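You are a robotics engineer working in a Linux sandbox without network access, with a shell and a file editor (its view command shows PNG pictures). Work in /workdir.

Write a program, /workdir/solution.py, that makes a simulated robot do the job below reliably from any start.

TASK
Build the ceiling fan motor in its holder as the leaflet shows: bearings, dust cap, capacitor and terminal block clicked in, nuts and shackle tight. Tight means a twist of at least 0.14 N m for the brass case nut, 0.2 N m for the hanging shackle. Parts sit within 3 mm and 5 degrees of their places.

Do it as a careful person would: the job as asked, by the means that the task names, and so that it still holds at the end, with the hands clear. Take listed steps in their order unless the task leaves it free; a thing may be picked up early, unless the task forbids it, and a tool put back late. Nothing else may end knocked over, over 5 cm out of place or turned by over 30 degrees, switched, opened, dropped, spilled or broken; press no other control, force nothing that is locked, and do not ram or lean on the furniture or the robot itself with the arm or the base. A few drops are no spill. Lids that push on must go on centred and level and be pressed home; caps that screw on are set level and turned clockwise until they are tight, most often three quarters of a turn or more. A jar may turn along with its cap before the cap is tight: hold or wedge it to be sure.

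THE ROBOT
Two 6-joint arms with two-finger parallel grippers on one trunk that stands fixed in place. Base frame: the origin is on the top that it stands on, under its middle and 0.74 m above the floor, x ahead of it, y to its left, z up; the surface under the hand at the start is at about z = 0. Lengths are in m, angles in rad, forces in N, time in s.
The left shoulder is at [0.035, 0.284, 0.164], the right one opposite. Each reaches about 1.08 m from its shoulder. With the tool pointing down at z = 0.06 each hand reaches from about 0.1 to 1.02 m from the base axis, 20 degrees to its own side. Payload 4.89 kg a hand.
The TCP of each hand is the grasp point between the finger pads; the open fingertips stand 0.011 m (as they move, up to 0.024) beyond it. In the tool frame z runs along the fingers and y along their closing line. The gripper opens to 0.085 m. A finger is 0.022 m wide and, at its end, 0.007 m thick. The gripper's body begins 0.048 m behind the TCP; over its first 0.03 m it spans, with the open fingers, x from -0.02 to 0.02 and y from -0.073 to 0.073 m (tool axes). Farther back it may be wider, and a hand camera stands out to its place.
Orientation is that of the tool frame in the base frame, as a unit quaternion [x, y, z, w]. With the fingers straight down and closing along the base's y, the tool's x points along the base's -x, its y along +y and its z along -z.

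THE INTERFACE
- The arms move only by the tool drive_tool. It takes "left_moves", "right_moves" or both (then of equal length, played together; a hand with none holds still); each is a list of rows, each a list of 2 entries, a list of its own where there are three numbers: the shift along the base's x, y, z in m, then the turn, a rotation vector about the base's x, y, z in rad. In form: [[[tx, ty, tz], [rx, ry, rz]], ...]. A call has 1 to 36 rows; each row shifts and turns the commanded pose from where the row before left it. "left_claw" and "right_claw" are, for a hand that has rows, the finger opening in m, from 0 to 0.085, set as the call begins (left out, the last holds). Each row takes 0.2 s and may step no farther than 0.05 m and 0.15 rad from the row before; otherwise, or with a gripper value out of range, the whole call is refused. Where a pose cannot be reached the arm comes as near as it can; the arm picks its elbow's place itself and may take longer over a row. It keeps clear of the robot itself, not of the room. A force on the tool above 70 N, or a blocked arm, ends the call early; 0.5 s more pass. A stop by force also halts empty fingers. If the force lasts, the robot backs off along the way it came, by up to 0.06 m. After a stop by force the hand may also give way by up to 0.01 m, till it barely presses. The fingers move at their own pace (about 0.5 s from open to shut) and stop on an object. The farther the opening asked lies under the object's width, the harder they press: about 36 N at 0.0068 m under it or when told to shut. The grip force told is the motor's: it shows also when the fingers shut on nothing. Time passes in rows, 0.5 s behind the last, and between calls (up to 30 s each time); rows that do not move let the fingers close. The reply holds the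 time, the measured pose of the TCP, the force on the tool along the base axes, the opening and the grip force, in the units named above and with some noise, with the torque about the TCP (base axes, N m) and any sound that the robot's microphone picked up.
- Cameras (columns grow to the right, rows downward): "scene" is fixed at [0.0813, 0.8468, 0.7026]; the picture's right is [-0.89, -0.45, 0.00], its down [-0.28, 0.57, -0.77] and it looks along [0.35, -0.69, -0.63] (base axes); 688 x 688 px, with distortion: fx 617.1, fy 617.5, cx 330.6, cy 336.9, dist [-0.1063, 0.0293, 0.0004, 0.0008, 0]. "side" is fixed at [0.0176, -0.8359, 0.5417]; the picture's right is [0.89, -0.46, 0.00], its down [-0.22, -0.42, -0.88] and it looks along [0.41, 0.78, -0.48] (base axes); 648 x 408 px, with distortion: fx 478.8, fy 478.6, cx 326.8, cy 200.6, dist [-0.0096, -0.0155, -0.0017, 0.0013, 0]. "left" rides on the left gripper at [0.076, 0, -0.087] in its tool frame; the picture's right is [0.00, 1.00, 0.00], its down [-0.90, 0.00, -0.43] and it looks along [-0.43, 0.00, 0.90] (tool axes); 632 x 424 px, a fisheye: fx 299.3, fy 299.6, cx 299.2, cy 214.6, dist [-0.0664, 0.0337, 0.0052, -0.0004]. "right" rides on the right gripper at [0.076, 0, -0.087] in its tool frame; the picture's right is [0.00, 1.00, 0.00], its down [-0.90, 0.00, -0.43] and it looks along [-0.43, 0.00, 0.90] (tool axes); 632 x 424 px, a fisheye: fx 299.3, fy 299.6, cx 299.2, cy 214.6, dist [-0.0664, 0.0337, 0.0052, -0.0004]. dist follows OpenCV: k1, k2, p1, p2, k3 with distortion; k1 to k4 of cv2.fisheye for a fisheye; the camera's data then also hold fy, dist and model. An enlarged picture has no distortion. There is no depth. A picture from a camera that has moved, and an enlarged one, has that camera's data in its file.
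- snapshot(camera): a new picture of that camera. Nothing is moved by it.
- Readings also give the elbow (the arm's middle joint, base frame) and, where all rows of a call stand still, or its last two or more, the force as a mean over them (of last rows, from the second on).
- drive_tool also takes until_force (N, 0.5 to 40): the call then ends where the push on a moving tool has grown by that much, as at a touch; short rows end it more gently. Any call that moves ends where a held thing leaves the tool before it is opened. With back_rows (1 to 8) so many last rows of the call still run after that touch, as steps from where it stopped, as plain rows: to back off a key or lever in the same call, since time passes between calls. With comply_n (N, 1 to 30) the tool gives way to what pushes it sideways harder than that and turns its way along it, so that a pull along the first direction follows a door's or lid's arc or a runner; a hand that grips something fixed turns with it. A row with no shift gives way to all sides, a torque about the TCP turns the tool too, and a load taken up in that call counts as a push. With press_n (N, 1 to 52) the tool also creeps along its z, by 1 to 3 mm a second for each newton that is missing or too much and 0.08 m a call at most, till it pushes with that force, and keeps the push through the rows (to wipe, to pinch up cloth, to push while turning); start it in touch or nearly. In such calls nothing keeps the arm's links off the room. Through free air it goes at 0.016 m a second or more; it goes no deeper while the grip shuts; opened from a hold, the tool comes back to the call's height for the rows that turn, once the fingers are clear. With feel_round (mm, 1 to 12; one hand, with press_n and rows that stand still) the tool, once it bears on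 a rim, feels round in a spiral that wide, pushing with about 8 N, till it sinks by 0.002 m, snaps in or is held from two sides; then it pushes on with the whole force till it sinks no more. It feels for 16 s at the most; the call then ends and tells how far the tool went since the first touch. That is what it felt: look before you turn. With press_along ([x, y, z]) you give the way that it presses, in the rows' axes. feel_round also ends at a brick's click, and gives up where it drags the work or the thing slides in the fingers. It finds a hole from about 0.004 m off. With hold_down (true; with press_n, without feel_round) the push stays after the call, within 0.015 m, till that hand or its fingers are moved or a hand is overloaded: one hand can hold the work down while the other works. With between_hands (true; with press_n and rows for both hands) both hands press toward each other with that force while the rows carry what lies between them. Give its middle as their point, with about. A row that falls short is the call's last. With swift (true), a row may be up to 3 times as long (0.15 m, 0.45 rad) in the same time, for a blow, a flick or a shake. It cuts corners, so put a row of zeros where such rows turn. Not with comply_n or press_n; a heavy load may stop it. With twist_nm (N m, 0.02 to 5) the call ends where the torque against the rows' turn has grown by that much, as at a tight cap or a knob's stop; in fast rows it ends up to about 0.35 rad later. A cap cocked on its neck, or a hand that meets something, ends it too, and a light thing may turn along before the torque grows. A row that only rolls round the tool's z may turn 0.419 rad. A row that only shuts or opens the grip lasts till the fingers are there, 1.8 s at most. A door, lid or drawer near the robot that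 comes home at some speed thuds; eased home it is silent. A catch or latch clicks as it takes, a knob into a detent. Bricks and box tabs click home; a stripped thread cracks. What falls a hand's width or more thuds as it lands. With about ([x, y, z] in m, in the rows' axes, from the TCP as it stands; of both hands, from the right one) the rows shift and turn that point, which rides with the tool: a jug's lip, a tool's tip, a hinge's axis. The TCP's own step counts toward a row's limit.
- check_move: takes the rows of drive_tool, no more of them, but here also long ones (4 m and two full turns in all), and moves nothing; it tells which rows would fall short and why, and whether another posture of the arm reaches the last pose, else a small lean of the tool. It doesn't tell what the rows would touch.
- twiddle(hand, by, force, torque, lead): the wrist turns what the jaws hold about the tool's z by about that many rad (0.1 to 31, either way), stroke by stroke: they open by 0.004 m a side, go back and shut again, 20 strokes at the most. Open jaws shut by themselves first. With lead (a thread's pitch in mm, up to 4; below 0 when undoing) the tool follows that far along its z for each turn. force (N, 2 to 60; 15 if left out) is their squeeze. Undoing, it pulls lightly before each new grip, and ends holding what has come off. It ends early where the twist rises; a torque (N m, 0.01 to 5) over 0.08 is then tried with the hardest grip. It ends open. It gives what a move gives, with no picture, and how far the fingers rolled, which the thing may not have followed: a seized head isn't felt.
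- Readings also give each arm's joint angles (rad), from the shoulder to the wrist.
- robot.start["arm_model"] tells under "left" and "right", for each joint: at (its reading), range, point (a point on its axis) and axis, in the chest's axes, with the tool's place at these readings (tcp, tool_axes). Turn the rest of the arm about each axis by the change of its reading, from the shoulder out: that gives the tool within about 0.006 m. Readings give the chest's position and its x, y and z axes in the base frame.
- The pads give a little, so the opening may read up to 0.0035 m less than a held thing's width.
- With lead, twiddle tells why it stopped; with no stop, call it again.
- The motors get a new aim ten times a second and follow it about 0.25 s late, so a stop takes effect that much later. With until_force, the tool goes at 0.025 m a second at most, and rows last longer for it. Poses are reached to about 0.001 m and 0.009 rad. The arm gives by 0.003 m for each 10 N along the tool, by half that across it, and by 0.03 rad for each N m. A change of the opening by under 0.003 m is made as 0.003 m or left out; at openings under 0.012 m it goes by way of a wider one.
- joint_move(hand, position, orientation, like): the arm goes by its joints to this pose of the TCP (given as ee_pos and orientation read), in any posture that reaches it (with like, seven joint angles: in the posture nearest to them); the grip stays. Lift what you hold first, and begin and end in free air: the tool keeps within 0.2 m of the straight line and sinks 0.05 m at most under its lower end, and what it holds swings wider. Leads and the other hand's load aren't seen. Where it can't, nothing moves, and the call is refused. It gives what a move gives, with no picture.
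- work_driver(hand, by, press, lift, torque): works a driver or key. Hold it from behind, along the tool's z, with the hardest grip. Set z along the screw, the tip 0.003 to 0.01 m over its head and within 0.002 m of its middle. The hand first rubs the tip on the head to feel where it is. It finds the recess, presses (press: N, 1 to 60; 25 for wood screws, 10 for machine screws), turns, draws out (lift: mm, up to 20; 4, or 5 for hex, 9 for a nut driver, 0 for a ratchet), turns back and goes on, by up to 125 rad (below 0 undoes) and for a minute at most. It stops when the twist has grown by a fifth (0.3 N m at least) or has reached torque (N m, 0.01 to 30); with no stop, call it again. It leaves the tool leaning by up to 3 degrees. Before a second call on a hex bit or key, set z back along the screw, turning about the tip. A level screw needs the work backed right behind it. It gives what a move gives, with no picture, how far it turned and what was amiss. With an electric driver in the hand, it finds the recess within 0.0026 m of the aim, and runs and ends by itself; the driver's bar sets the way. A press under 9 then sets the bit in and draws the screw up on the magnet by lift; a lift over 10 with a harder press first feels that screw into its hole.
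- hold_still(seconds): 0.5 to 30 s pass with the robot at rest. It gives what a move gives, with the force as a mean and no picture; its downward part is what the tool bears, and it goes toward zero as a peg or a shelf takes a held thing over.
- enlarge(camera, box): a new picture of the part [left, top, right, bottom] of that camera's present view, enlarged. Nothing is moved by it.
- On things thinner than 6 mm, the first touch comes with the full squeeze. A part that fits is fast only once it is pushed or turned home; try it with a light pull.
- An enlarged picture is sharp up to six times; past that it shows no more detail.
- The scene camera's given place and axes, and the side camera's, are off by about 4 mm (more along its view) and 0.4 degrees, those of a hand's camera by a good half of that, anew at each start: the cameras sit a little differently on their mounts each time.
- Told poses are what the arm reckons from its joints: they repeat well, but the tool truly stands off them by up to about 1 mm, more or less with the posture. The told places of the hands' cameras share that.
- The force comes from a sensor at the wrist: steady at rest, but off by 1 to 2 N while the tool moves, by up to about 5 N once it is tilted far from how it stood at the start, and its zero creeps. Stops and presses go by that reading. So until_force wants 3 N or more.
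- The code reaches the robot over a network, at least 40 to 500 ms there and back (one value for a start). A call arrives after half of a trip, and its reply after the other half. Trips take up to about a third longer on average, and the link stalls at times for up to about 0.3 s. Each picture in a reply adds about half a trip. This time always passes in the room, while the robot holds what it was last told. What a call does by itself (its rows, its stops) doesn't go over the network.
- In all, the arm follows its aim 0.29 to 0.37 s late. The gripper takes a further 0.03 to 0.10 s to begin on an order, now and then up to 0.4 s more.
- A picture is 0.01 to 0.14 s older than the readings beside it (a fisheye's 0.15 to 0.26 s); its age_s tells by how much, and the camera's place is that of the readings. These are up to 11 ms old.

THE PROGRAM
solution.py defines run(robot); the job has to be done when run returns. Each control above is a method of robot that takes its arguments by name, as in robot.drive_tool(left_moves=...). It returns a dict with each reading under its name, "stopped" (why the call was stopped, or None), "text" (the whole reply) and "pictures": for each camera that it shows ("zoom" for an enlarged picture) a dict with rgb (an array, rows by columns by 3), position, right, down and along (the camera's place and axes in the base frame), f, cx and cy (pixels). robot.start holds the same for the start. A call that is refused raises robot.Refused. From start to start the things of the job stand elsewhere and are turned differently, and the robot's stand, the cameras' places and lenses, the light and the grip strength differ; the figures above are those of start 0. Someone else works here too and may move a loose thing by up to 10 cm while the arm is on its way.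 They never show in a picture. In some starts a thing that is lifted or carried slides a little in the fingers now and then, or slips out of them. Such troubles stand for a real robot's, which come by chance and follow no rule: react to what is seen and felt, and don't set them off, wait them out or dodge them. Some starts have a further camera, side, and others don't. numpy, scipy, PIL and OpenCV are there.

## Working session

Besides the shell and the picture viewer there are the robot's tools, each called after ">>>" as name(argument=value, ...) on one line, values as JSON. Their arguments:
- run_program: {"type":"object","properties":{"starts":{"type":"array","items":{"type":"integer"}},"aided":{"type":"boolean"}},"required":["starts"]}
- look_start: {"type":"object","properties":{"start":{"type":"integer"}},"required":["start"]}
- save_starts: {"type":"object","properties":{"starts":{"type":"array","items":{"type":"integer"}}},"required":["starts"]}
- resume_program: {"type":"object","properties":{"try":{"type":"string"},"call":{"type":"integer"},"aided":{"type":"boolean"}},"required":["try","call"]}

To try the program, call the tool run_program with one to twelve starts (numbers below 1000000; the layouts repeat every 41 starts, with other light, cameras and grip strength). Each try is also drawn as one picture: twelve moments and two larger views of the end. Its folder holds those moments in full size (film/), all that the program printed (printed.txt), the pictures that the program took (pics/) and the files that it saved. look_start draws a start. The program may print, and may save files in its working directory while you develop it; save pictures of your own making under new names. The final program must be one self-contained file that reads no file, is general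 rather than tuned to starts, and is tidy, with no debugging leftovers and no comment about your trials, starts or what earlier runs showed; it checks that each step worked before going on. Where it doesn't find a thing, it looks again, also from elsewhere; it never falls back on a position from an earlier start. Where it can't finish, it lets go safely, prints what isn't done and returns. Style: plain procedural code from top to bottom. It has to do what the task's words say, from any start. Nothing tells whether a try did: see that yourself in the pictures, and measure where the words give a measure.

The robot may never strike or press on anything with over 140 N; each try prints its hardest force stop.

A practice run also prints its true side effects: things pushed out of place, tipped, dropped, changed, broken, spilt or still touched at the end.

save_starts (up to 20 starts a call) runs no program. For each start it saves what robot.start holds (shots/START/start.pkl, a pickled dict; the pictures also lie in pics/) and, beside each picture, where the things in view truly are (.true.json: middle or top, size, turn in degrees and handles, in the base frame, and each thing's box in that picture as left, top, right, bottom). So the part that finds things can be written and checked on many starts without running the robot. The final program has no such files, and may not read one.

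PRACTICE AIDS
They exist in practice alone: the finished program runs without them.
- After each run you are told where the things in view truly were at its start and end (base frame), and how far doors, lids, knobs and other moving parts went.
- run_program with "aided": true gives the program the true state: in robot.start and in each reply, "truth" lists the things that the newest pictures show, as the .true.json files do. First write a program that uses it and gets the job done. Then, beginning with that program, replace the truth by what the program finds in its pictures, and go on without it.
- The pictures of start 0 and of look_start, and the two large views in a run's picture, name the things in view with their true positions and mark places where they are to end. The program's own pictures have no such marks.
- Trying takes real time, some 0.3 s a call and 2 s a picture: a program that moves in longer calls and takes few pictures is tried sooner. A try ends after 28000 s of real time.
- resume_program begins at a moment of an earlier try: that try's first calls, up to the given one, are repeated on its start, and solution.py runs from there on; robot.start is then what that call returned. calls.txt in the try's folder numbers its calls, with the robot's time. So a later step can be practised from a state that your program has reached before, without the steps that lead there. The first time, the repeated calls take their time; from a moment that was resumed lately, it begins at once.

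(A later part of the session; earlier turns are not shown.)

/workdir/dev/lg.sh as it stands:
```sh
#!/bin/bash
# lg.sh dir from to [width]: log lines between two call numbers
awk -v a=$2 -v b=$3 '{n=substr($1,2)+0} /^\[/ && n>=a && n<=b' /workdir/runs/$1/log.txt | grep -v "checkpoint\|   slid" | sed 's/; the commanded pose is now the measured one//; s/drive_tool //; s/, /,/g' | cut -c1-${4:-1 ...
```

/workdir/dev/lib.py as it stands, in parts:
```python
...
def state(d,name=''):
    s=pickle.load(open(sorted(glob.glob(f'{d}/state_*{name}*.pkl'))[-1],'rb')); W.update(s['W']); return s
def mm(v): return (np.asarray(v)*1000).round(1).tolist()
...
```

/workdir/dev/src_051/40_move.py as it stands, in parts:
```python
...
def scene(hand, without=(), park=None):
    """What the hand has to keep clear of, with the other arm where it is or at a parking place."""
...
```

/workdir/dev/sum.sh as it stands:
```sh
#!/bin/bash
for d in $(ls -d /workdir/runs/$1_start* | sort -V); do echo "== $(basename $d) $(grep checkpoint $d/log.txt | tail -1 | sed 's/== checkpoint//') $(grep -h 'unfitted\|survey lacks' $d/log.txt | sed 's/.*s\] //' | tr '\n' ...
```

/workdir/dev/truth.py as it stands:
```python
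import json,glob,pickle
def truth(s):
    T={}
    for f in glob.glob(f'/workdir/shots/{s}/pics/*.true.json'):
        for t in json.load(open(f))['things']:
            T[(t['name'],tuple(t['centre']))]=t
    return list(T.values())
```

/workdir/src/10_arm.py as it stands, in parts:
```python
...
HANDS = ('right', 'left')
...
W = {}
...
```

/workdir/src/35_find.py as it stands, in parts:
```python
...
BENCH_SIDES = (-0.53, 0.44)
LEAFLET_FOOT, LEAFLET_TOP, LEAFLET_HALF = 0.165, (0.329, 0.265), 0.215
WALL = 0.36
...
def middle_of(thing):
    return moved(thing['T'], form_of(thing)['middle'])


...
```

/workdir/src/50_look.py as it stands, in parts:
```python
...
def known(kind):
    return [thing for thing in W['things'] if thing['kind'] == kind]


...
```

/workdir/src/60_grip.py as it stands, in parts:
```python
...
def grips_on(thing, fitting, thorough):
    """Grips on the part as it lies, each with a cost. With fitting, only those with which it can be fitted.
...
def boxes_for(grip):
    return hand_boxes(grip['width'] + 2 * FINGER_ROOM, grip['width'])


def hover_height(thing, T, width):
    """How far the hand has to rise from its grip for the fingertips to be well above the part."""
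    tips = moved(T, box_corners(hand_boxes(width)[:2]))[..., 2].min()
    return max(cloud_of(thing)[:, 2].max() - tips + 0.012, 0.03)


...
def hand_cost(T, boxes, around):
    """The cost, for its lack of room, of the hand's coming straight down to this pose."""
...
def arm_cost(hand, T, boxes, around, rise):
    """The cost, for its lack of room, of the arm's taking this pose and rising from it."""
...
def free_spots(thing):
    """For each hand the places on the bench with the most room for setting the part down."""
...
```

```bash
cd /workdir; dev/sum.sh 052; grep -n "no room" runs/052_start47/log.txt | head -3; grep -n "no room" runs/052_start43/log.txt | head -3; grep -n "no room" runs/052_start46/log.txt | head -3; grep -n "refused" runs/052_start49/log.txt
```

```text
== 052_start41 [964 2675s]  shackle real 3691s cpu 109s survey lacks [] unfitted []  pops 0 thuds 2
[84] right hand stopped on its way: a held thing left tool; [292] right hand stopped on its way: None; [332] right hand stopped on its way: a held thing left tool; [792] right hand stopped on its way: a held thing left tool; 

== 052_start43 [1177 2661s]  shackle real 3771s cpu 259s survey lacks [] unfitted []  pops 0 thuds 2
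[65] red bearing has left fingers; [181] right hand stopped on its way: a held thing left tool; [598] fingers have no room at nut; [610] fingers have no room at nut; [622] fingers have no room at nut; [752] right hand stopped on its way: a held thing left tool; [917] left hand stopped on its way: a held thing left tool; [1027] shackle has left fingers; [1049] fingers missed shackle; [1055] shackle has been moved; 

== 052_start44 [1337 3255s]  recovered real 5013s cpu 156s survey lacks [] unfitted ['dust cap', 'capacitor', 'canopy', 'shackle']  pops 11 thuds 0
[103] left hand stopped on its way: a held thing left tool; [122] left : held thing left tool; commanded pose is now mea; [712] right hand stopped on its way: a held thing left tool; [736] dust cap does not go in; [787] dust cap does not click in; [832] dust cap does not click in; [859] dust cap does not click in; [861] GAVE UP dust cap dust cap does not click in; [887] carrier plate does not sit in its place; [929] terminal block does not go in; [957] terminal block does not go in; [985] terminal block does not go in; [1056] terminal block does not sit in its place; [1129] capacitor does not sit in its place; [1154] capacitor does not click in; [1181] capacitor does not click in; [1247] cap

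== 052_start45 [957 2231s]  shackle real 3347s cpu 108s survey lacks [] unfitted []  pops 0 thuds 1
[126] right hand stopped on its way: a held thing left tool; [692] right hand stopped on its way: a held thing left tool; [810] left hand stopped on its way: a held thing left tool; 

== 052_start46 [1260 3125s]  shackle real 4351s cpu 356s survey lacks [] unfitted ['capacitor']  pops 0 thuds 3
[61] red bearing has been moved; [192] left hand stopped on its way: a held thing left tool; [507] right hand stopped on its way: a held thing left tool; [617] right : held thing left tool; commanded pose is now me; [777] left hand stopped on its way: a held thing left tool; [861] capacitor has left fingers; [879] left : held thing left tool; commanded pose is now mea; [946] fingers have no room at capacitor; [974] fingers have no room at capacitor; [1047] fingers have no room at capacitor; [1047] GAVE UP capacitor fingers have no room at capacitor; [1140] shackle has slid in fingers; [1163] shackle has slid in fingers; 

== 052_start47 [971 2399s]  shackle real 3465s cpu 142s survey lacks [] unfitted ['nut']  pops 0 thuds 2
[435] nut has been moved; [448] fingers have no room at nut; [565] fingers have no room at nut; [569] fingers have no room at nut; [573] fingers have no room at nut; [595] fingers have no room at nut; [599] fingers have no room at nut; [599] GAVE UP nut fingers have no room at nut; [713] right hand stopped on its way: a held thing left tool; [838] right hand stopped on its way: a held thing left tool; 

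== 052_start48 [1117 2801s]  shackle real 4047s cpu 154s survey lacks [] unfitted []  pops 0 thuds 2
[709] right hand stopped on its way: a held thing left tool; [803] left hand stopped on its way: a held thing left tool; [988] right hand stopped on its way: a held thing left tool; 

== 052_start49 [1123 2533s]  shackle real 3740s cpu 134s survey lacks [] unfitted []  pops 0 thuds 3
[122] stator has left fingers; [465] right hand stopped on its way: a held thing left tool; [689] blue bearing has left fingers; [710] drive_tool was refused: row 1 steps farther than a row; [899] left hand stopped on its way: a held thing left tool; [936] left : held thing left tool; commanded pose is now mea; 

== 052_start50 [1102 2595s]  shackle real 3888s cpu 119s survey lacks [] unfitted []  pops 0 thuds 2
[86] right hand stopped on its way: a held thing left tool; [187] right hand stopped on its way: a held thing left tool; [600] right : held thing left tool; commanded pose is now me; [928] left hand stopped on its way: a held thing left tool; 

== 052_start54 [1025 2517s]  shackle real 3669s cpu 146s survey lacks [] unfitted []  pops 0 thuds 1
[142] right hand stopped on its way: a held thing left tool; [733] left hand stopped on its way: a held thing left tool; [932] shackle has slid in fingers; 

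== 052_start55 [1111 3024s]  recovered real 4011s cpu 338s survey lacks [] unfitted ['canopy', 'shackle']  pops 1 thuds 0
[124] stator has left fingers; [312] nut has been moved; [850] left hand stopped on its way: a held thing left tool; [936] right hand stopped on its way: a held thing left tool; [1016] right hand stopped on its way: None; [1019] right hand stopped on its way: None; [1103] shaft cannot be made out; [1111] shaft cannot be made out; [1111] GAVE UP canopy shaft cannot be made out; 

== 052_start59 [1084 2570s]  shackle real 3887s cpu 191s survey lacks [] unfitted []  pops 0 thuds 0
[950] right hand stopped on its way: a held thing left tool; 

218:[448 1099s] TROUBLE the fingers have no room at the nut
297:[565 1413s] TROUBLE the fingers have no room at the nut
301:[569 1421s] TROUBLE the fingers have no room at the nut
267:[598 1363s] TROUBLE the fingers have no room at the nut
273:[610 1388s] TROUBLE the fingers have no room at the nut
279:[622 1412s] TROUBLE the fingers have no room at the nut
463:[946 2329s] TROUBLE the fingers have no room at the capacitor
470:[974 2405s] TROUBLE the fingers have no room at the capacitor
479:[1047 2640s] TROUBLE the fingers have no room at the capacitor
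369:[710 1631s] TROUBLE drive_tool was refused: row 1 steps farther than a row can; nothing moved
```

```bash
cd /workdir; dev/lg.sh 052_start47 428 452; echo ......; dev/lg.sh 052_start47 545 600; echo; echo =====43; dev/lg.sh 052_start43 585 690 | grep -v "^\[.*enlarge" | head -60
```

```text
[428 1048s] inspect nut -> nut p107 0.75 [575.0,-485.4,14.0] moved 0.4 tilt 0.0 true-est [0.0,0.4,0.0]
[428 1048s] located nut 107 0.75 [575.0,-485.4,14.0] 0.0
[428 1048s] plan ['right',0,0] 2.11 60.0
[432 1058s] sight stud in washer p109 0.79 [2.0,0.4,0.1] [-0.0,-0.0,-0.0]
[435 1068s] hover nut p111 [-0.    0.01] here [-0.1,0.0,-0.0] [-0.0,0.0,0.0] best [3.9,-8.8,0.0]
[435 1068s] TROUBLE the nut has been moved
[439 1074s] inspect nut -> NOT THERE p112 0.75 [575.0,-485.4,14.0] moved 0.0 tilt 0.0 true-est [67.0,-1.6,-4.0]
[443 1086s] found near nut 0.63 [641.9,-486.7,9.7]
[448 1099s] inspect nut -> nut p115 0.74 [641.7,-487.0,9.8] moved 0.4 tilt 90.0 true-est [0.3,-0.0,0.2]
[448 1099s] located nut 115 0.74 [641.7,-487.0,9.8] 90.0
[448 1099s] TROUBLE the fingers have no room at the nut
......
[545 1374s] rolled 40.33 twist 0.113 19.3 [ 0.2 -0.2 -0.3]
[546 1376s] rolled 40.44 twist 0.153 19.6 [-0.6 -0.4  0.4]
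[547 1378s] rolled 40.55 twist 0.133 19.9 [ 0.3 -0.3 -0.2]
[548 1380s] rolled 40.66 twist 0.113 19.9 [-0.1  0.  -0.1]
[549 1382s] rolled 40.77 twist 0.073 19.6 [ 0.  -0.2 -0.4]
[550 1384s] rolled 40.88 twist 0.113 19.3 [-0.6 -0.2  0.6]
[551 1386s] rolled 40.99 twist 0.173 19.6 [-2.6 -2.3  1.4]
[552 1389s] rolled 41.1 twist 0.173 19.9 [-2.6 -1.7 -0.4]
[553 1391s] rolled 41.21 twist 0.113 19.9 [-2.4 -2.   0.1]
[554 1393s] rolled 41.32 twist 0.063 19.6 [-3.8  0.4  0.5]
[555 1395s] rolled 41.43 twist 0.113 19.3 [-2.6  2.5 -0.3]
[556 1397s] nut twist 0.189
[561 1403s] sight nut p127 0.69 [-0.8,0.3,0.5] [-0.1,-0.2,-0.0]
[561 1403s]     true-est [-0.3,-0.6,-0.0]
[565 1413s] inspect nut -> nut p129 0.68 [641.4,-487.3,9.7] moved 0.4 tilt 90.0 true-est [0.6,0.3,0.3]
[565 1413s] located nut 129 0.68 [641.4,-487.3,9.7] 90.0
[565 1413s] TROUBLE the fingers have no room at the nut
[569 1421s] inspect nut -> nut p131 0.75 [641.7,-487.1,9.7] moved 0.3 tilt 90.0 true-est [0.3,0.1,0.3]
[569 1421s] located nut 131 0.75 [641.7,-487.1,9.7] 90.0
[569 1421s] TROUBLE the fingers have no room at the nut
[573 1427s] inspect nut -> nut p133 0.74 [641.7,-487.0,9.8] moved 0.1 tilt 90.0 true-est [0.3,0.0,0.2]
[573 1427s] located nut 133 0.74 [641.7,-487.0,9.8] 90.0
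[573 1427s] TROUBLE the fingers have no room at the nut
[591 1473s] things [('canopy',0.78,[142.1,70.7,35.2]),('carrier plate',0.81,[280.6,263.4,14.0]),('blue bearing',0.9,[103.4,-26.0,5.6]),('dust cap',0.84,[119.8,-239.0,6.0]),('capacitor',0.83,
[595 1500s] inspect nut -> nut p143 0.72 [641.7,-487.1,9.8] moved 0.2 tilt 90.0 true-est [0.3,0.1,0.2]
[595 1500s] located nut 143 0.72 [641.7,-487.1,9.8] 90.0
[595 1500s] TROUBLE the fingers have no room at the nut
[599 1507s] inspect nut -> nut p145 0.73 [641.6,-487.0,9.8] moved 0.1 tilt 90.0 true-est [0.4,-0.0,0.2]
[599 1507s] located nut 145 0.73 [641.6,-487.0,9.8] 90.0
[599 1507s] TROUBLE the fingers have no room at the nut
[599 1507s] GAVE UP nut the fingers have no room at the nut

=====43
[586 1338s] inspect nut -> NOT THERE p157 0.54 [337.5,83.8,19.9] moved 0.0 tilt 89.1 true-est [-7.5,-38.8,45.1]
[586 1338s] found again nut 0.53 [312.9,-272.7,5.9] 91.1
[590 1347s] inspect nut -> nut p159 0.71 [312.9,-271.8,9.8] moved 4.0 tilt 90.0 true-est [0.1,-0.2,0.2]
[590 1347s] located nut 159 0.71 [312.9,-271.8,9.8] 90.0
[594 1354s] inspect spacer -> nut p161 0.73 [313.2,-272.1,9.8] moved 7.1 tilt 90.0 true-est [-0.2,0.1,0.2]
[598 1363s] inspect nut -> nut p163 0.68 [312.9,-272.0,9.8] moved 0.3 tilt 90.0 true-est [0.1,0.0,0.2]
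[598 1363s] TROUBLE the fingers have no room at the nut
[602 1372s] inspect nut -> nut p165 0.57 [313.4,-271.9,9.8] moved 0.5 tilt 90.0 true-est [-0.4,-0.1,0.2]
[602 1372s] located nut 165 0.57 [313.4,-271.9,9.8] 90.0
[606 1379s] inspect nut -> nut p167 0.65 [313.1,-271.5,9.8] moved 0.3 tilt 90.0 true-est [-0.1,-0.5,0.2]
[610 1388s] inspect nut -> nut p169 0.65 [313.1,-272.0,9.8] moved 0.5 tilt 90.0 true-est [-0.1,0.0,0.2]
[610 1388s] TROUBLE the fingers have no room at the nut
[614 1396s] inspect nut -> nut p171 0.68 [313.0,-272.0,9.8] moved 0.2 tilt 90.0 true-est [0.0,0.0,0.2]
[614 1396s] located nut 171 0.68 [313.0,-272.0,9.8] 90.0
[618 1403s] inspect nut -> nut p173 0.67 [312.8,-271.9,9.8] moved 0.7 tilt 90.0 true-est [0.2,-0.1,0.2]
[622 1412s] inspect nut -> nut p175 0.67 [312.7,-271.9,9.8] moved 0.0 tilt 90.0 true-est [0.3,-0.1,0.2]
[622 1412s] TROUBLE the fingers have no room at the nut
[640 1452s] things [('canopy',0.73,[150.3,22.6,35.4]),('carrier plate',0.84,[444.7,366.1,14.0]),('blue bearing',0.94,[157.0,-142.5,5.5]),('dust cap',0.9,[117.5,-249.0,5.9]),('sleeve',0.86,[5
[644 1472s] inspect nut -> nut p185 0.69 [313.0,-272.1,9.8] moved 0.6 tilt 90.0 true-est [-0.0,0.1,0.2]
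[644 1472s] located nut 185 0.69 [313.0,-272.1,9.8] 90.0
[644 1472s] move nut ['right',1,20] 4.16 [208.0,-67.9,9.8]
[646 1478s] hover nut p187 [0.68 0.68] here [0.0,0.1,0.0] [-0.1,0.0,0.0] best [0.0,0.1,0.0]
[649 1484s] gripped [-0.4,-0.1,0.4] width 28.1 28.0 41.0 [ 0.1 -1.8 -0.6]
[652 1488s] in hand p188 0.68 (0.75,28,[-0.4,-0.5,-0.3],[-0.1,0.0,0.2]) (0.74,28,[-0.4,-0.6,-0.2],[-0.0,0.3,0.8])
[654 1493s] set down 0.4
[660 1501s] inspect nut -> nut p189 0.75 [214.9,-79.5,9.8] moved 0.5 tilt 90.0 true-est [-0.9,-0.5,0.2]
[660 1501s] located nut 189 0.75 [214.9,-79.5,9.8] 90.0
[660 1501s] move nut ['right',1,60] 1.38 [215.0,115.0,0.0]
[662 1509s] hover nut p191 [0.71 0.71] here [-0.1,0.3,-0.0] [0.1,0.1,0.4] best [-0.1,0.3,0.0]
[664 1514s] gripped [-0.1,0.2,0.1] width 19.1 19.8 40.3 [ 0.3 -2.6 -0.1]
[667 1522s] in hand p192 0.72 (0.74,33,[-0.2,-0.2,-0.1],[0.0,0.0,0.1]) (0.77,34,[-1.9,-0.2,2.4],[0.1,-0.1,0.2])
[669 1527s] set down -0.4
[675 1536s] inspect nut -> nut p193 0.72 [215.0,114.7,14.0] moved 0.3 tilt 0.0 true-est [-1.0,-0.7,-0.0]
[675 1536s] located nut 193 0.72 [215.0,114.7,14.0] 0.0
[675 1536s] plan ['right',1,0] 2.44 120.0
[679 1543s] sight stud in washer p195 0.78 [-1.7,1.7,-0.0] [0.0,0.0,0.0]
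[681 1551s] hover nut p197 [0.74 0.74] here [-0.2,0.4,-0.0] [-0.1,0.1,0.1] best [-0.2,0.4,-0.0]
[683 1555s] gripped [0.3,0.3,0.3] width 19.7 19.8 41.0 [ 0.3 -2.2  0.2]
[686 1564s] in hand p198 0.67 (0.72,28,[-0.2,-0.1,-0.1],[0.0,0.0,0.0]) (0.71,28,[-0.1,-0.1,-0.0],[0.3,0.5,-0.0])
[688 1568s] slid to 62.4 [ 0.  -0.9 -0.8]
[689 1570s] slid to 56.1 [-0.5 -1.5  0.6]
[689 1570s] window 1.6000000000000003 0.6
[690 1572s] rolled 0.61 twist 0.0 19.7 [ 1.1 -5.7  0.2]
```

```bash
cd /workdir; dev/lg.sh 052_start49 685 716; echo ====46; dev/lg.sh 052_start46 872 1050 | head -60; ls runs/052_start47/ | grep state; cat dev/lib.py
```

```text
[686 1576s] hover blue bearing p152 [0.94 0.93] here [0.2,-0.1,0.0] [0.0,-0.0,-0.0] best [0.2,-0.1,0.0]
[688 1581s] gripped [-0.3,-0.1,0.1] width 34.5 35.0 39.8 [-3.3  0.3 -0.7]
[689 1582s]    {} -> ['stopped in row 5 (right hand): the held thing left the tool'] [197.0,-85.8,74.9] F [-3.5,0.9,-0.3] M [-0.13,-0.39,-0.25] w 0.0
[689 1582s] TROUBLE the blue bearing has left the fingers
[692 1588s] found near blue bearing 0.96 [197.5,-81.8,5.5]
[696 1593s] inspect blue bearing -> blue bearing p154 0.93 [197.9,-81.4,5.5] moved 0.6 tilt 0.0 true-est [0.1,-0.6,0.5]
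[696 1593s] located blue bearing 154 0.93 [197.9,-81.4,5.5] 0.0
[696 1593s] plan ['left',1,40] 2.77 75.0
[702 1611s] sight shaft p156 0.66 [-0.5,-0.4,-1.9] [-0.1,0.3,0.0]
[705 1621s] hover blue bearing p158 [0.84 0.84] here [0.3,-0.3,0.1] [-0.0,0.0,0.0] best [0.3,-0.3,0.1]
[707 1625s] gripped [0.7,0.1,-0.3] width 34.5 35.0 39.8 [ 1.2 -1.2  0.7]
[709 1631s]    {} -> ['heard: thud','stopped in row 14 (left hand): the held thing left the tool'] [424.9,74.9,285.4] F [-1.0,-0.3,0.6] M [0.04,-0.13,-0.05] w 0.0
[710 1631s] TROUBLE was refused: row 1 steps farther than a row can; nothing moved
[713 1637s] found near blue bearing 0.93 [396.6,66.6,5.4]
====46
[872 2098s] sight carrier plate p201 0.76 [0.5,0.3,-0.1] [0.1,-0.0,-0.4]
[872 2098s]     true-est [0.1,0.7,0.2]
[875 2109s] hover capacitor p203 [0.91 0.91] here [-0.2,-0.0,0.3] [-0.5,-0.1,-0.3] best [-0.2,-0.0,0.3]
[877 2114s] gripped [0.3,-0.0,-0.4] width 24.4 25.2 42.7 [ 1.5  1.1 -0.5]
[879 2120s]    {} -> ['heard: thud','stopped in row 14 (left hand): the held thing left the tool'] [453.6,208.9,246.3] F [1.0,-0.2,-0.5] M [-0.01,0.14,-0.02] w 0.0
[879 2120s] TROUBLE the left hand stopped on its way: stopped in row 14 (left hand): the held thing left the tool
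[882 2126s] found near capacitor 0.27 [245.5,327.8,12.6]
[920 2234s] found again capacitor 0.55 [550.7,-329.2,12.6] 92.1
[924 2260s] inspect capacitor -> NOT THERE p223 0.55 [550.7,-329.2,12.6] moved 0.0 tilt 92.1 
[942 2313s] found again capacitor 0.43 [702.2,-335.1,12.6] 90.1
[946 2329s] inspect capacitor -> capacitor p234 0.5 [715.2,-328.0,-0.1] moved 19.4 tilt 96.7 
[946 2329s] located capacitor 234 0.5 [715.2,-328.0,-0.1] 96.7
[946 2329s] TROUBLE the fingers have no room at the capacitor
[964 2374s] things [('canopy',0.77,[167.8,38.0,35.1]),('sleeve',0.73,[515.0,-562.8,13.5]),('shackle',0.54,[400.6,-508.5,25.2]),('capacitor',0.32,[585.8,-328.9,12.6])]
[968 2390s] inspect capacitor -> NOT THERE p244 0.32 [585.8,-328.9,12.6] moved 0.0 tilt 89.8 
[970 2395s] found near capacitor 0.56 [550.9,-330.2,12.6]
[974 2405s] inspect capacitor -> capacitor p247 0.43 [547.3,-325.0,4.6] moved 10.1 tilt 95.6 
[974 2405s] located capacitor 247 0.43 [547.3,-325.0,4.6] 95.6
[974 2405s] TROUBLE the fingers have no room at the capacitor
[978 2413s] inspect capacitor -> NOT THERE p249 0.43 [547.3,-325.0,4.6] moved 0.0 tilt 95.6 
[980 2420s] found near capacitor 0.39 [584.0,-324.6,12.5]
[986 2428s] found again capacitor 0.51 [547.4,-327.2,12.7] 90.0
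[990 2453s] inspect capacitor -> NOT THERE p255 0.51 [547.4,-327.2,12.7] moved 0.0 tilt 90.0 
[1042 2618s] found again capacitor 0.42 [702.5,-335.1,12.6] 90.0
[1047 2640s] inspect capacitor -> capacitor p281 0.51 [715.1,-328.1,0.3] moved 18.9 tilt 96.7 
[1047 2640s] located capacitor 281 0.51 [715.1,-328.1,0.3] 96.7
[1047 2640s] TROUBLE the fingers have no room at the capacitor
[1047 2640s] GAVE UP capacitor the fingers have no room at the capacitor
state_0050_survey.pkl
state_0082_red_in.pkl
state_0098_red.pkl
state_0116_rotor_in.pkl
state_0122_rotor.pkl
state_0140_stator_in.pkl
state_0146_stator.pkl
state_0164_spacer_in.pkl
state_0170_spacer.pkl
state_0188_cover_in.pkl
state_0194_cover.pkl
state_0213_washer_in.pkl
state_0219_washer.pkl
state_0238_washer_in.pkl
state_0244_washer.pkl
state_0263_washer_in.pkl
state_0269_washer.pkl
state_0305_nut_in.pkl
state_0408_nut.pkl
state_0435_recovered.pkl
state_0448_recovered.pkl
state_0482_nut_in.pkl
state_0561_nut.pkl
state_0565_recovered.pkl
state_0569_recovered.pkl
state_0573_recovered.pkl
state_0595_recovered.pkl
state_0599_recovered.pkl
state_0618_blue_in.pkl
state_0634_blue.pkl
state_0653_dust_in.pkl
state_0669_dust.pkl
state_0687_carrier_in.pkl
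state_0693_carrier.pkl
state_0714_recovered.pkl
state_0735_terminal.pkl
state_0776_capacitor_in.pkl
state_0793_capacitor.pkl
state_0816_sleeve_in.pkl
state_0822_sleeve.pkl
state_0841_recovered.pkl
state_0861_canopy_in.pkl
state_0867_canopy.pkl
state_0901_shackle_in.pkl
state_0971_shackle.pkl
import os; os.environ["OPENBLAS_NUM_THREADS"]="1"; import cv2; cv2.setNumThreads(1)
import glob, json, time, os, sys, pickle
for f in sorted(glob.glob('/workdir/src/*.py')): exec(compile(open(f).read(), f, 'exec'))
W['shapes']=SH=build_shapes(); W['bench']={}; W['layers']={}; import itertools; NUM=itertools.count(100000)
def load(f,hand=None):
    c=json.load(open(f[:-4]+'.json')); rgb=np.ascontiguousarray(cv2.imread(f)[:,:,::-1])
    hand=hand or ('left' if 'left' in f else 'right')
    return dict(rgb=rgb,eye=np.array(c['position']),axes=np.array([c['right'],c['down'],c['along']]),f=c['f'],centre=np.array([c['cx'],c['cy']]),screens=[],number=next(NUM),hand=hand,name=f)
def overlay(form,T,pic,size=420,crop=True):
    _,uv,n,l=outline(form,T,pic,3000)
    c=project(pic,moved(T,form['middle'])); r=form['size']*1.15*pic['f']/norm(moved(T,form['middle'])-pic['eye'])
    if not crop: c=np.array([316,316.]); r=316
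    k=size/2/r; im=cv2.warpAffine(pic['rgb'][:,:,::-1].copy(),np.array([[k,0,size/2-k*c[0]],[0,k,size/2-k*c[1]]]),(size,size),flags=2)
    im=(255*(im/255.)**.75).astype(np.uint8)
    for p in (uv-c)*k+size/2: cv2.circle(im,(int(p[0]*8),int(p[1]*8)),6,(0,255,0),-1,cv2.LINE_AA,3)
    return im
def sheet(ims,cols):
    ims=list(ims)
    while len(ims)%cols: ims.append(0*ims[0])
    cv2.imwrite('/workdir/dev/m.png',np.vstack([np.hstack(ims[i:i+cols]) for i in range(0,len(ims),cols)]))
def label(im,t): cv2.putText(im,t,(2,12),0,.42,(0,255,255),1); return im
sys.path.insert(0,'/workdir/dev')
from truth import truth
NAMES={'bright rotor ring':'rotor ring','rewound stator':'stator','brass spacer':'spacer','small copper-brown cover':'cover','case washer':'washer','blue carrier plate':'carrier plate','black rubber sleeve':'sleeve','copper-brown canopy':'canopy','red-sealed bearing':'red bearing','brass case nut':'nut','blue-sealed bearing':'blue bearing','steel dust cap':'dust cap'}
def survey_dir(s): return '/workdir/runs/007_start0' if s==0 else f'/workdir/runs/008_start{s}'
def lp(d,n):
    p=pickle.load(open(f'{d}/p{n:03d}.pkl','rb')); p['rgb']=np.ascontiguousarray(cv2.imread(f'{d}/p{n:03d}.jpg')[:,:,::-1]); p['number']=next(NUM); W['bench'].update(p['bench']); return p
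def state(d,name=''):
    s=pickle.load(open(sorted(glob.glob(f'{d}/state_*{name}*.pkl'))[-1],'rb')); W.update(s['W']); return s
def mm(v): return (np.asarray(v)*1000).round(1).tolist()
def deg(v): return np.degrees(v).round(1).tolist()
```

```bash
cd /workdir; cat > dev/t70.py <<'E'
exec(open('/workdir/dev/lib.py').read())
def log(*a): pass
s=state('/workdir/runs/052_start47','0565')
print('wall',W['wall'],'case',W['case']['T'][:3,3], WALL, LEAFLET_FOOT, LEAFLET_HALF, BENCH_SIDES)
for t in W['things']: print(t['kind'],mm(middle_of(t)),t.get('loose'))
nut=[t for t in known('nut') if t.get('loose')][0]
print(np.round(nut['T'],3))
for fitting,thorough in ((False,False),(False,True)):
  gs=grips_on(nut,fitting,thorough); print(len(gs))
  for hand in HANDS:
    around=scene(hand,[nut],0)
    ok=0; okh=0
    for g in gs:
        T=g['T']@g['G']; b=boxes_for(g)
        h=hand_cost(T,b,around); a=arm_cost(hand,T,b,around,hover_height(nut,T,g['width']))
        okh+=h<np.inf; ok+=(h+a<np.inf)
        if h+a<np.inf and not thorough: print(hand,g['lean'],mm(g['width']),np.round(T[:3,2],2),round(h,2),round(a,2))
    print(hand,okh,ok)
print(free_spots(nut))
E
python3 dev/t70.py; cat src/35_find.py | sed -n 1,80p
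```

```text
wall 0.672930200910373 case [ 3.17781706e-01 -1.18808763e-01  7.96626702e-09] 0.36 0.165 0.215 (-0.53, 0.44)
case [317.8, -118.8, 37.2] None
holder [315.3, -119.7, 19.5] None
cover [317.9, -119.1, 62.5] False
canopy [142.0, 70.7, 35.2] True
stator [317.7, -118.8, 99.7] False
rotor ring [318.0, -118.1, 44.0] False
carrier plate [280.4, 263.2, 14.0] True
blue bearing [103.6, -25.7, 5.6] True
red bearing [317.7, -118.6, 26.0] False
dust cap [119.9, -239.3, 6.0] True
tray [345.0, -469.2, 10.7] None
washer [391.6, -118.2, 49.5] False
washer [281.1, -55.8, 49.5] False
washer [282.2, -181.8, 49.5] False
capacitor [245.5, 73.7, 12.9] True
sleeve [207.9, -388.0, 13.3] True
terminal block [499.4, -544.4, 8.7] True
nut [390.3, -120.9, 64.5] False
spacer [317.8, -119.2, 66.8] False
shackle [216.7, -543.6, 13.1] True
nut [280.3, -55.4, 64.5] False
stand [402.2, -279.3, 8.0] None
nut [641.4, -487.3, 9.7] True
[[-0.032  0.31   0.95   0.628]
 [-0.096  0.945 -0.312 -0.483]
 [-0.995 -0.101  0.     0.01 ]
 [ 0.     0.     0.     1.   ]]
104
right 88 0
left 88 0
350
right 308 0
left 308 0


# ---------------------------------------------------------------- finding the things on the bench

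UPRIGHT, ON_SIDE, ON_FLANK, ON_HEAD = (0, 0, 0), (0, np.pi / 2, 0), (np.pi / 2, 0, 0), (np.pi, 0, 0)

# Of each kind: the paint that gives it away, that paint's spread and height in mm, and the ways it can lie.
# A way comes with the turn in degrees after which it looks the same, and a handicap if it shows little detail.
KINDS = {'case': ('iron', 45, 35, [(UPRIGHT, 0, 0)]),
         'cover': ('copper', 45, 15, [(UPRIGHT, 0, 0)]),
         'canopy': ('copper', 20, 45, [(UPRIGHT, 0, 0)]),
         'stator': ('coil', 25, 33, [(UPRIGHT, 0, 0)]),
         'rotor ring': ('yellow', 50, 20, [(UPRIGHT, 0, 0)]),
         'carrier plate': ('navy', 20, 5, [(UPRIGHT, 360, 0)]),
         'tray': (None, 40, 20, [(UPRIGHT, 360, 0)]),
         'stand': (None, 45, 16, [(UPRIGHT, 0, 0.4)]),
         'blue bearing': ('blue', 12, 11, [(UPRIGHT, 0, 0)]),
         'red bearing': ('red', 11, 10, [(UPRIGHT, 0, 0)]),
         'dust cap': ('steel', 15, 12, [(UPRIGHT, 0, 0), (ON_HEAD, 0, 0.1)]),
         'washer': ('steel', 5, 12, [(UPRIGHT, 0, 0)]),
         'capacitor': ('white', 10, 18, [(ON_SIDE, 360, 0), (UPRIGHT, 0, 0), (ON_HEAD, 0, 0.15)]),
         'shackle': ('grey', 12, 18, [(ON_SIDE, 360, 0), (UPRIGHT, 180, 0), (ON_FLANK, 360, 0.05)]),
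         'terminal block': ('white', 8, 14, [(UPRIGHT, 180, 0), (ON_SIDE, 360, 0.2), (ON_FLANK, 360, 0.25),
                                             (ON_HEAD, 180, 0.25)]),
         'sleeve': ('black', 7, 15, [(UPRIGHT, 0, 0), (ON_SIDE, 180, 0)]),
         'nut': ('brass', 7, 14, [(ON_SIDE, 360, 0), (UPRIGHT, 0, 0.08), (ON_HEAD, 0, 0.05)]),
         'spacer': ('brass', 7, 12, [(UPRIGHT, 0, 0), (ON_SIDE, 180, 0)])}

ON_STAND = 0.0043
FLAT_TOPPED = ('tray', 'holder', 'stand', 'dust cap', 'red bearing', 'blue bearing')

# The work place as it stands round the holder: the bench from its edge to the tape, the leaflet and the wall.
BENCH_SIDES = (-0.53, 0.44)
LEAFLET_FOOT, LEAFLET_TOP, LEAFLET_HALF = 0.165, (0.329, 0.265), 0.215
WALL = 0.36


def form_of(thing):
    return W['shapes'][thing['kind']]


def middle_of(thing):
    return moved(thing['T'], form_of(thing)['middle'])


def cloud_of(thing):
    return moved(thing['T'], form_of(thing)['cloud'])


def resting(kind, R, spot):
    """The pose in which a part with these axes has its middle over the spot and its lowest point at its height."""
    form = W['shapes'][kind]
    middle = R @ form['middle']
    return frame(np.asarray(spot) - [middle[0], middle[1], (form['cloud'] @ R[2]).min() * (R[2, 2] < 0.99)], R)


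def rest_axes(way, period, step=15):
    return [rot([0, 0, np.radians(yaw)]) @ rot(way) for yaw in range(0, period or 1, step)]


def supports(spot, things):
    """The heights at which something at about this spot could rest: on the bench or on one of the things."""
    tops = np.vstack([cloud_of(thing) for thing in things if thing['kind'] in FLAT_TOPPED] + [np.ones((1, 3))])
    tops = tops[norm(tops[:, :2] - spot[:2]) < 0.02]
    heights = set()
    for offset in ((0, 0), (0.009, 0), (-0.009, 0), (0, 0.009), (0, -0.009)):
        heights.add(round(tops[norm(tops[:, :2] - spot[:2] - offset) < 0.004, 2].max(initial=0.), 3))
    return sorted(heights)


def furniture():
    """Corner points of the robot's feet and trunk and, once the holder is known, of the leaflet."""
    ring = np.array([level(a) for a in np.arange(12) * np.pi / 6])
    solids = [np.vstack([ring * r + (x, y, 0), ring * r + (x, y, 0.2)])
              for x, y, r in ((0.06, -0.42, 0.078), (0.06, 0.42, 0.078), (0.01, 0, 0.06))]
    if 'case' in W:
        solids.append(W['case']['T'][:3, 3] + [(x, y, z) for x, z in ((LEAFLET_FOOT, 0), LEAFLET_TOP, (WALL, 0))
                                               for y in (-LEAFLET_HALF, LEAFLET_HALF)])
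    return solids
Traceback (most recent call last):
  File "/workdir/dev/t70.py", line 19, in <module>
    print(free_spots(nut))
          ~~~~~~~~~~^^^^^
  File "/workdir/src/60_grip.py", line 203, in free_spots
    tree, spots = cKDTree(scene('right', [thing])['points'][:2].T), {}
                          ~~~~~^^^^^^^^^^^^^^^^^^
  File "/workdir/src/40_move.py", line 37, in scene
    balls=np.vstack([arm_balls(other, joints_of(other) if park is None else PARKS[park]), TRUNK]))
                                      ~~~~~~~~~^^^^^^^
  File "/workdir/src/40_move.py", line 98, in joints_of
    q = np.array(W['reading'][hand + '_joint angles'])
                 ~^^^^^^^^^^^
KeyError: 'reading'
```

```bash
cd /workdir; cat runs/052_start46/printed.txt | tail -20; ls runs/052_start46 | grep -v "^p[0-9]\|state" ; ls runs/052_start46/film; cat dev/show.py
```

```text
The nut is fitted, tight at 0.23 N m.
A step went wrong: the right hand stopped on its way: a held thing left the tool.
The nut is fitted, tight at 0.25 N m.
A step went wrong: the right hand stopped on its way: stopped in row 24 (right hand): the held thing left the tool; the commanded pose is now the measured one.
The nut is fitted, tight at 0.23 N m.
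The blue bearing is fitted.
The dust cap is fitted.
A step went wrong: the left hand stopped on its way: a held thing left the tool.
The carrier plate is fitted.
The terminal block is fitted.
A step went wrong: the capacitor has left the fingers.
A step went wrong: the left hand stopped on its way: stopped in row 14 (left hand): the held thing left the tool; the commanded pose is now the measured one.
A step went wrong: the fingers have no room at the capacitor.
A step went wrong: the fingers have no room at the capacitor.
A step went wrong: the fingers have no room at the capacitor.
The sleeve is fitted.
The canopy is fitted.
A step went wrong: the shackle has slid in the fingers.
A step went wrong: the shackle has slid in the fingers.
The shackle is fitted, tight at 0.29 N m.
calls.txt
film
film.png
log.txt
pics
printed.txt
solution.py
track.txt
00_0s.png
01_62s.png
02_177s.png
03_285s.png
04_450s.png
05_689s.png
06_1059s.png
07_1307s.png
08_1612s.png
09_1991s.png
10_2613s.png
11_3135s.png
import sys,cv2,numpy as np
# show.py cols size start:n ... (run prefix in env R)
import os
cols,size=int(sys.argv[1]),int(sys.argv[2]); ims=[]
for a in sys.argv[3:]:
    s,n=a.split(':'); d=s if '_' in s else f"{os.environ.get('R','036')}_start{s}"
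    im=cv2.imread(f'/workdir/runs/{d}/p{int(n):03d}.jpg'); im=(255*(cv2.resize(im,(size,size),interpolation=3)/255.)**.8).astype(np.uint8)
    cv2.putText(im,a,(2,14),0,.5,(0,255,255),1); ims.append(im)
while len(ims)%cols: ims.append(0*ims[0])
cv2.imwrite('/workdir/dev/m.png',np.vstack([np.hstack(ims[i:i+cols]) for i in range(0,len(ims),cols)]))
```

```bash
cd /workdir; dev/lg.sh 052_start46 845 880 | cut -c1-170; R=052 python3 dev/show.py 4 400 46:204 46:205 46:206 46:207 46:208 46:209 46:210 46:211 46:212 46:213 46:214 46:215; cp dev/m.png dev/m1.png; head -c 1500 runs/052_start46/track.txt
```

```text
[849 2040s] inspect capacitor -> capacitor p193 0.87 [472.2,280.4,12.6] moved 0.4 tilt 90.0 
[849 2040s] located capacitor 193 0.87 [472.2,280.4,12.6] 90.0
[849 2040s] plan ['left',1,-50] 2.53 180.0
[855 2056s] sight carrier plate p195 0.76 [-0.2,-0.0,-0.1] [-0.9,1.6,1.9]
[855 2056s]     true-est [0.0,0.8,0.2]
[858 2067s] hover capacitor p197 [0.91 0.91] here [0.1,-0.2,0.2] [-0.3,-0.1,-0.3] best [0.1,-0.2,0.2]
[860 2072s] gripped [-0.1,0.3,-0.1] width 24.4 25.2 43.0 [ 1.7  0.4 -1.1]
[861 2074s]    {} -> ['stopped in row 5 (left hand): the held thing left the tool'] [464.3,301.4,75.9] F [0.7,1.1,-0.9] M [-0.25,0.06,-0.11] w 0.0
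[861 2074s] TROUBLE the capacitor has left the fingers
[864 2082s] found near capacitor 0.91 [475.4,279.6,13.1]
[868 2088s] inspect capacitor -> capacitor p199 0.86 [475.5,280.2,12.6] moved 0.8 tilt 90.0 
[868 2088s] located capacitor 199 0.86 [475.5,280.2,12.6] 90.0
[868 2088s] plan ['left',1,-50] 3.21 165.0
[872 2098s] sight carrier plate p201 0.76 [0.5,0.3,-0.1] [0.1,-0.0,-0.4]
[872 2098s]     true-est [0.1,0.7,0.2]
[875 2109s] hover capacitor p203 [0.91 0.91] here [-0.2,-0.0,0.3] [-0.5,-0.1,-0.3] best [-0.2,-0.0,0.3]
[877 2114s] gripped [0.3,-0.0,-0.4] width 24.4 25.2 42.7 [ 1.5  1.1 -0.5]
[879 2120s]    {} -> ['heard: thud','stopped in row 14 (left hand): the held thing left the tool'] [453.6,208.9,246.3] F [1.0,-0.2,-0.5] M [-0.01,0.14,-0.02] w 0.0
[879 2120s] TROUBLE the left hand stopped on its way: stopped in row 14 (left hand): the held thing left the tool
1 right [-0.4, -0.5, -0.2] [0.9, 2.7, -0.2]
2 right [-0.4, 0.0, 0.4] [1.2, 2.5, -0.4]
3 right [-0.2, 0.0, 0.4] [-3.3, -2.2, -0.2]
4 right [-0.1, -0.1, -0.1] [1.7, 0.8, -3.3]
5 right [0.3, 0.0, -0.3] [-0.3, -0.2, 1.3]
6 right [-0.0, -0.2, 0.4] [0.9, -1.7, -0.5]
7 right [-0.1, -0.2, -0.4] [0.5, -0.0, -0.9]
8 left [-0.0, -0.4, 0.2] [1.1, -1.7, 0.0]
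9 left [-0.5, 0.8, -0.3] [0.9, -1.5, 0.4]
10 left [-0.0, 0.0, 0.3] [0.6, -1.5, -0.0]
11 left [-0.1, -0.2, 0.2] [0.8, 3.9, -5.9]
12 left [0.1, -0.2, 0.1] [3.0, 1.9, 2.8]
13 left [0.0, -0.1, 0.7] [7.5, 0.6, 0.8]
14 left [-0.1, 0.0, 0.4] [0.9, 2.0, -4.2]
15 left [0.5, -0.7, 0.3] [4.4, 1.8, 3.9]
16 left [-0.5, -0.2, 0.1] [-0.2, -0.6, -1.2]
17 left [0.3, -0.0, 0.6] [-0.4, -0.6, -1.3]
18 left [-0.1, 0.1, -0.5] [-0.3, 1.1, 2.1]
19 right [-0.5, -0.3, 0.8] [-0.5, -2.3, -3.8]
20 right [0.0, 0.2, 0.5] [-3.0, 2.6, 1.8]
21 right [-0.6, -0.0, -0.6] [1.3, 2.7, 2.4]
22 right [-0.4, 0.2, 0.0] [1.9, -3.0, -1.5]
23 right [0.2, 0.2, 0.6] [1.5, 3.1, -1.8]
24 right [0.3, -0.4, -0.0] [1.4, 2.8, -2.0]
25 right [-0.5, 0.0, -0.5] [-2.7, 2.0, -1.1]
26 right [-0.1, 0.2, 0.3] [-2.3, 2.0, -1.7]
27 right [0.1, 0.1, 0.4] [-1.8, 0.3, -2.4]
28 right [0.2, 0.4, 0.1] [4.6, -2.1, 0.7]
29 right [0.2, -0.2, -0.3] [4.4, -2.5, 0.4]
30 right [-0.2, 0.1, 0.1] [-3.9, -2.1, 3.1]
31 right [-0.3, -0.2, -0.0] [3.8, 0.4, 0.9]
32 right [0.3, -0.2, -0.9] [3.6, 0.4, 0.6]
33 right [-0.2, 0.3, -0.1] [-0.8, -0.7, 3.2]
34 right [0.1, -1.0, -0.5] [-0.7, -0.9, 2.5]
35 right [-0.1, -0.2, 0.5]
```

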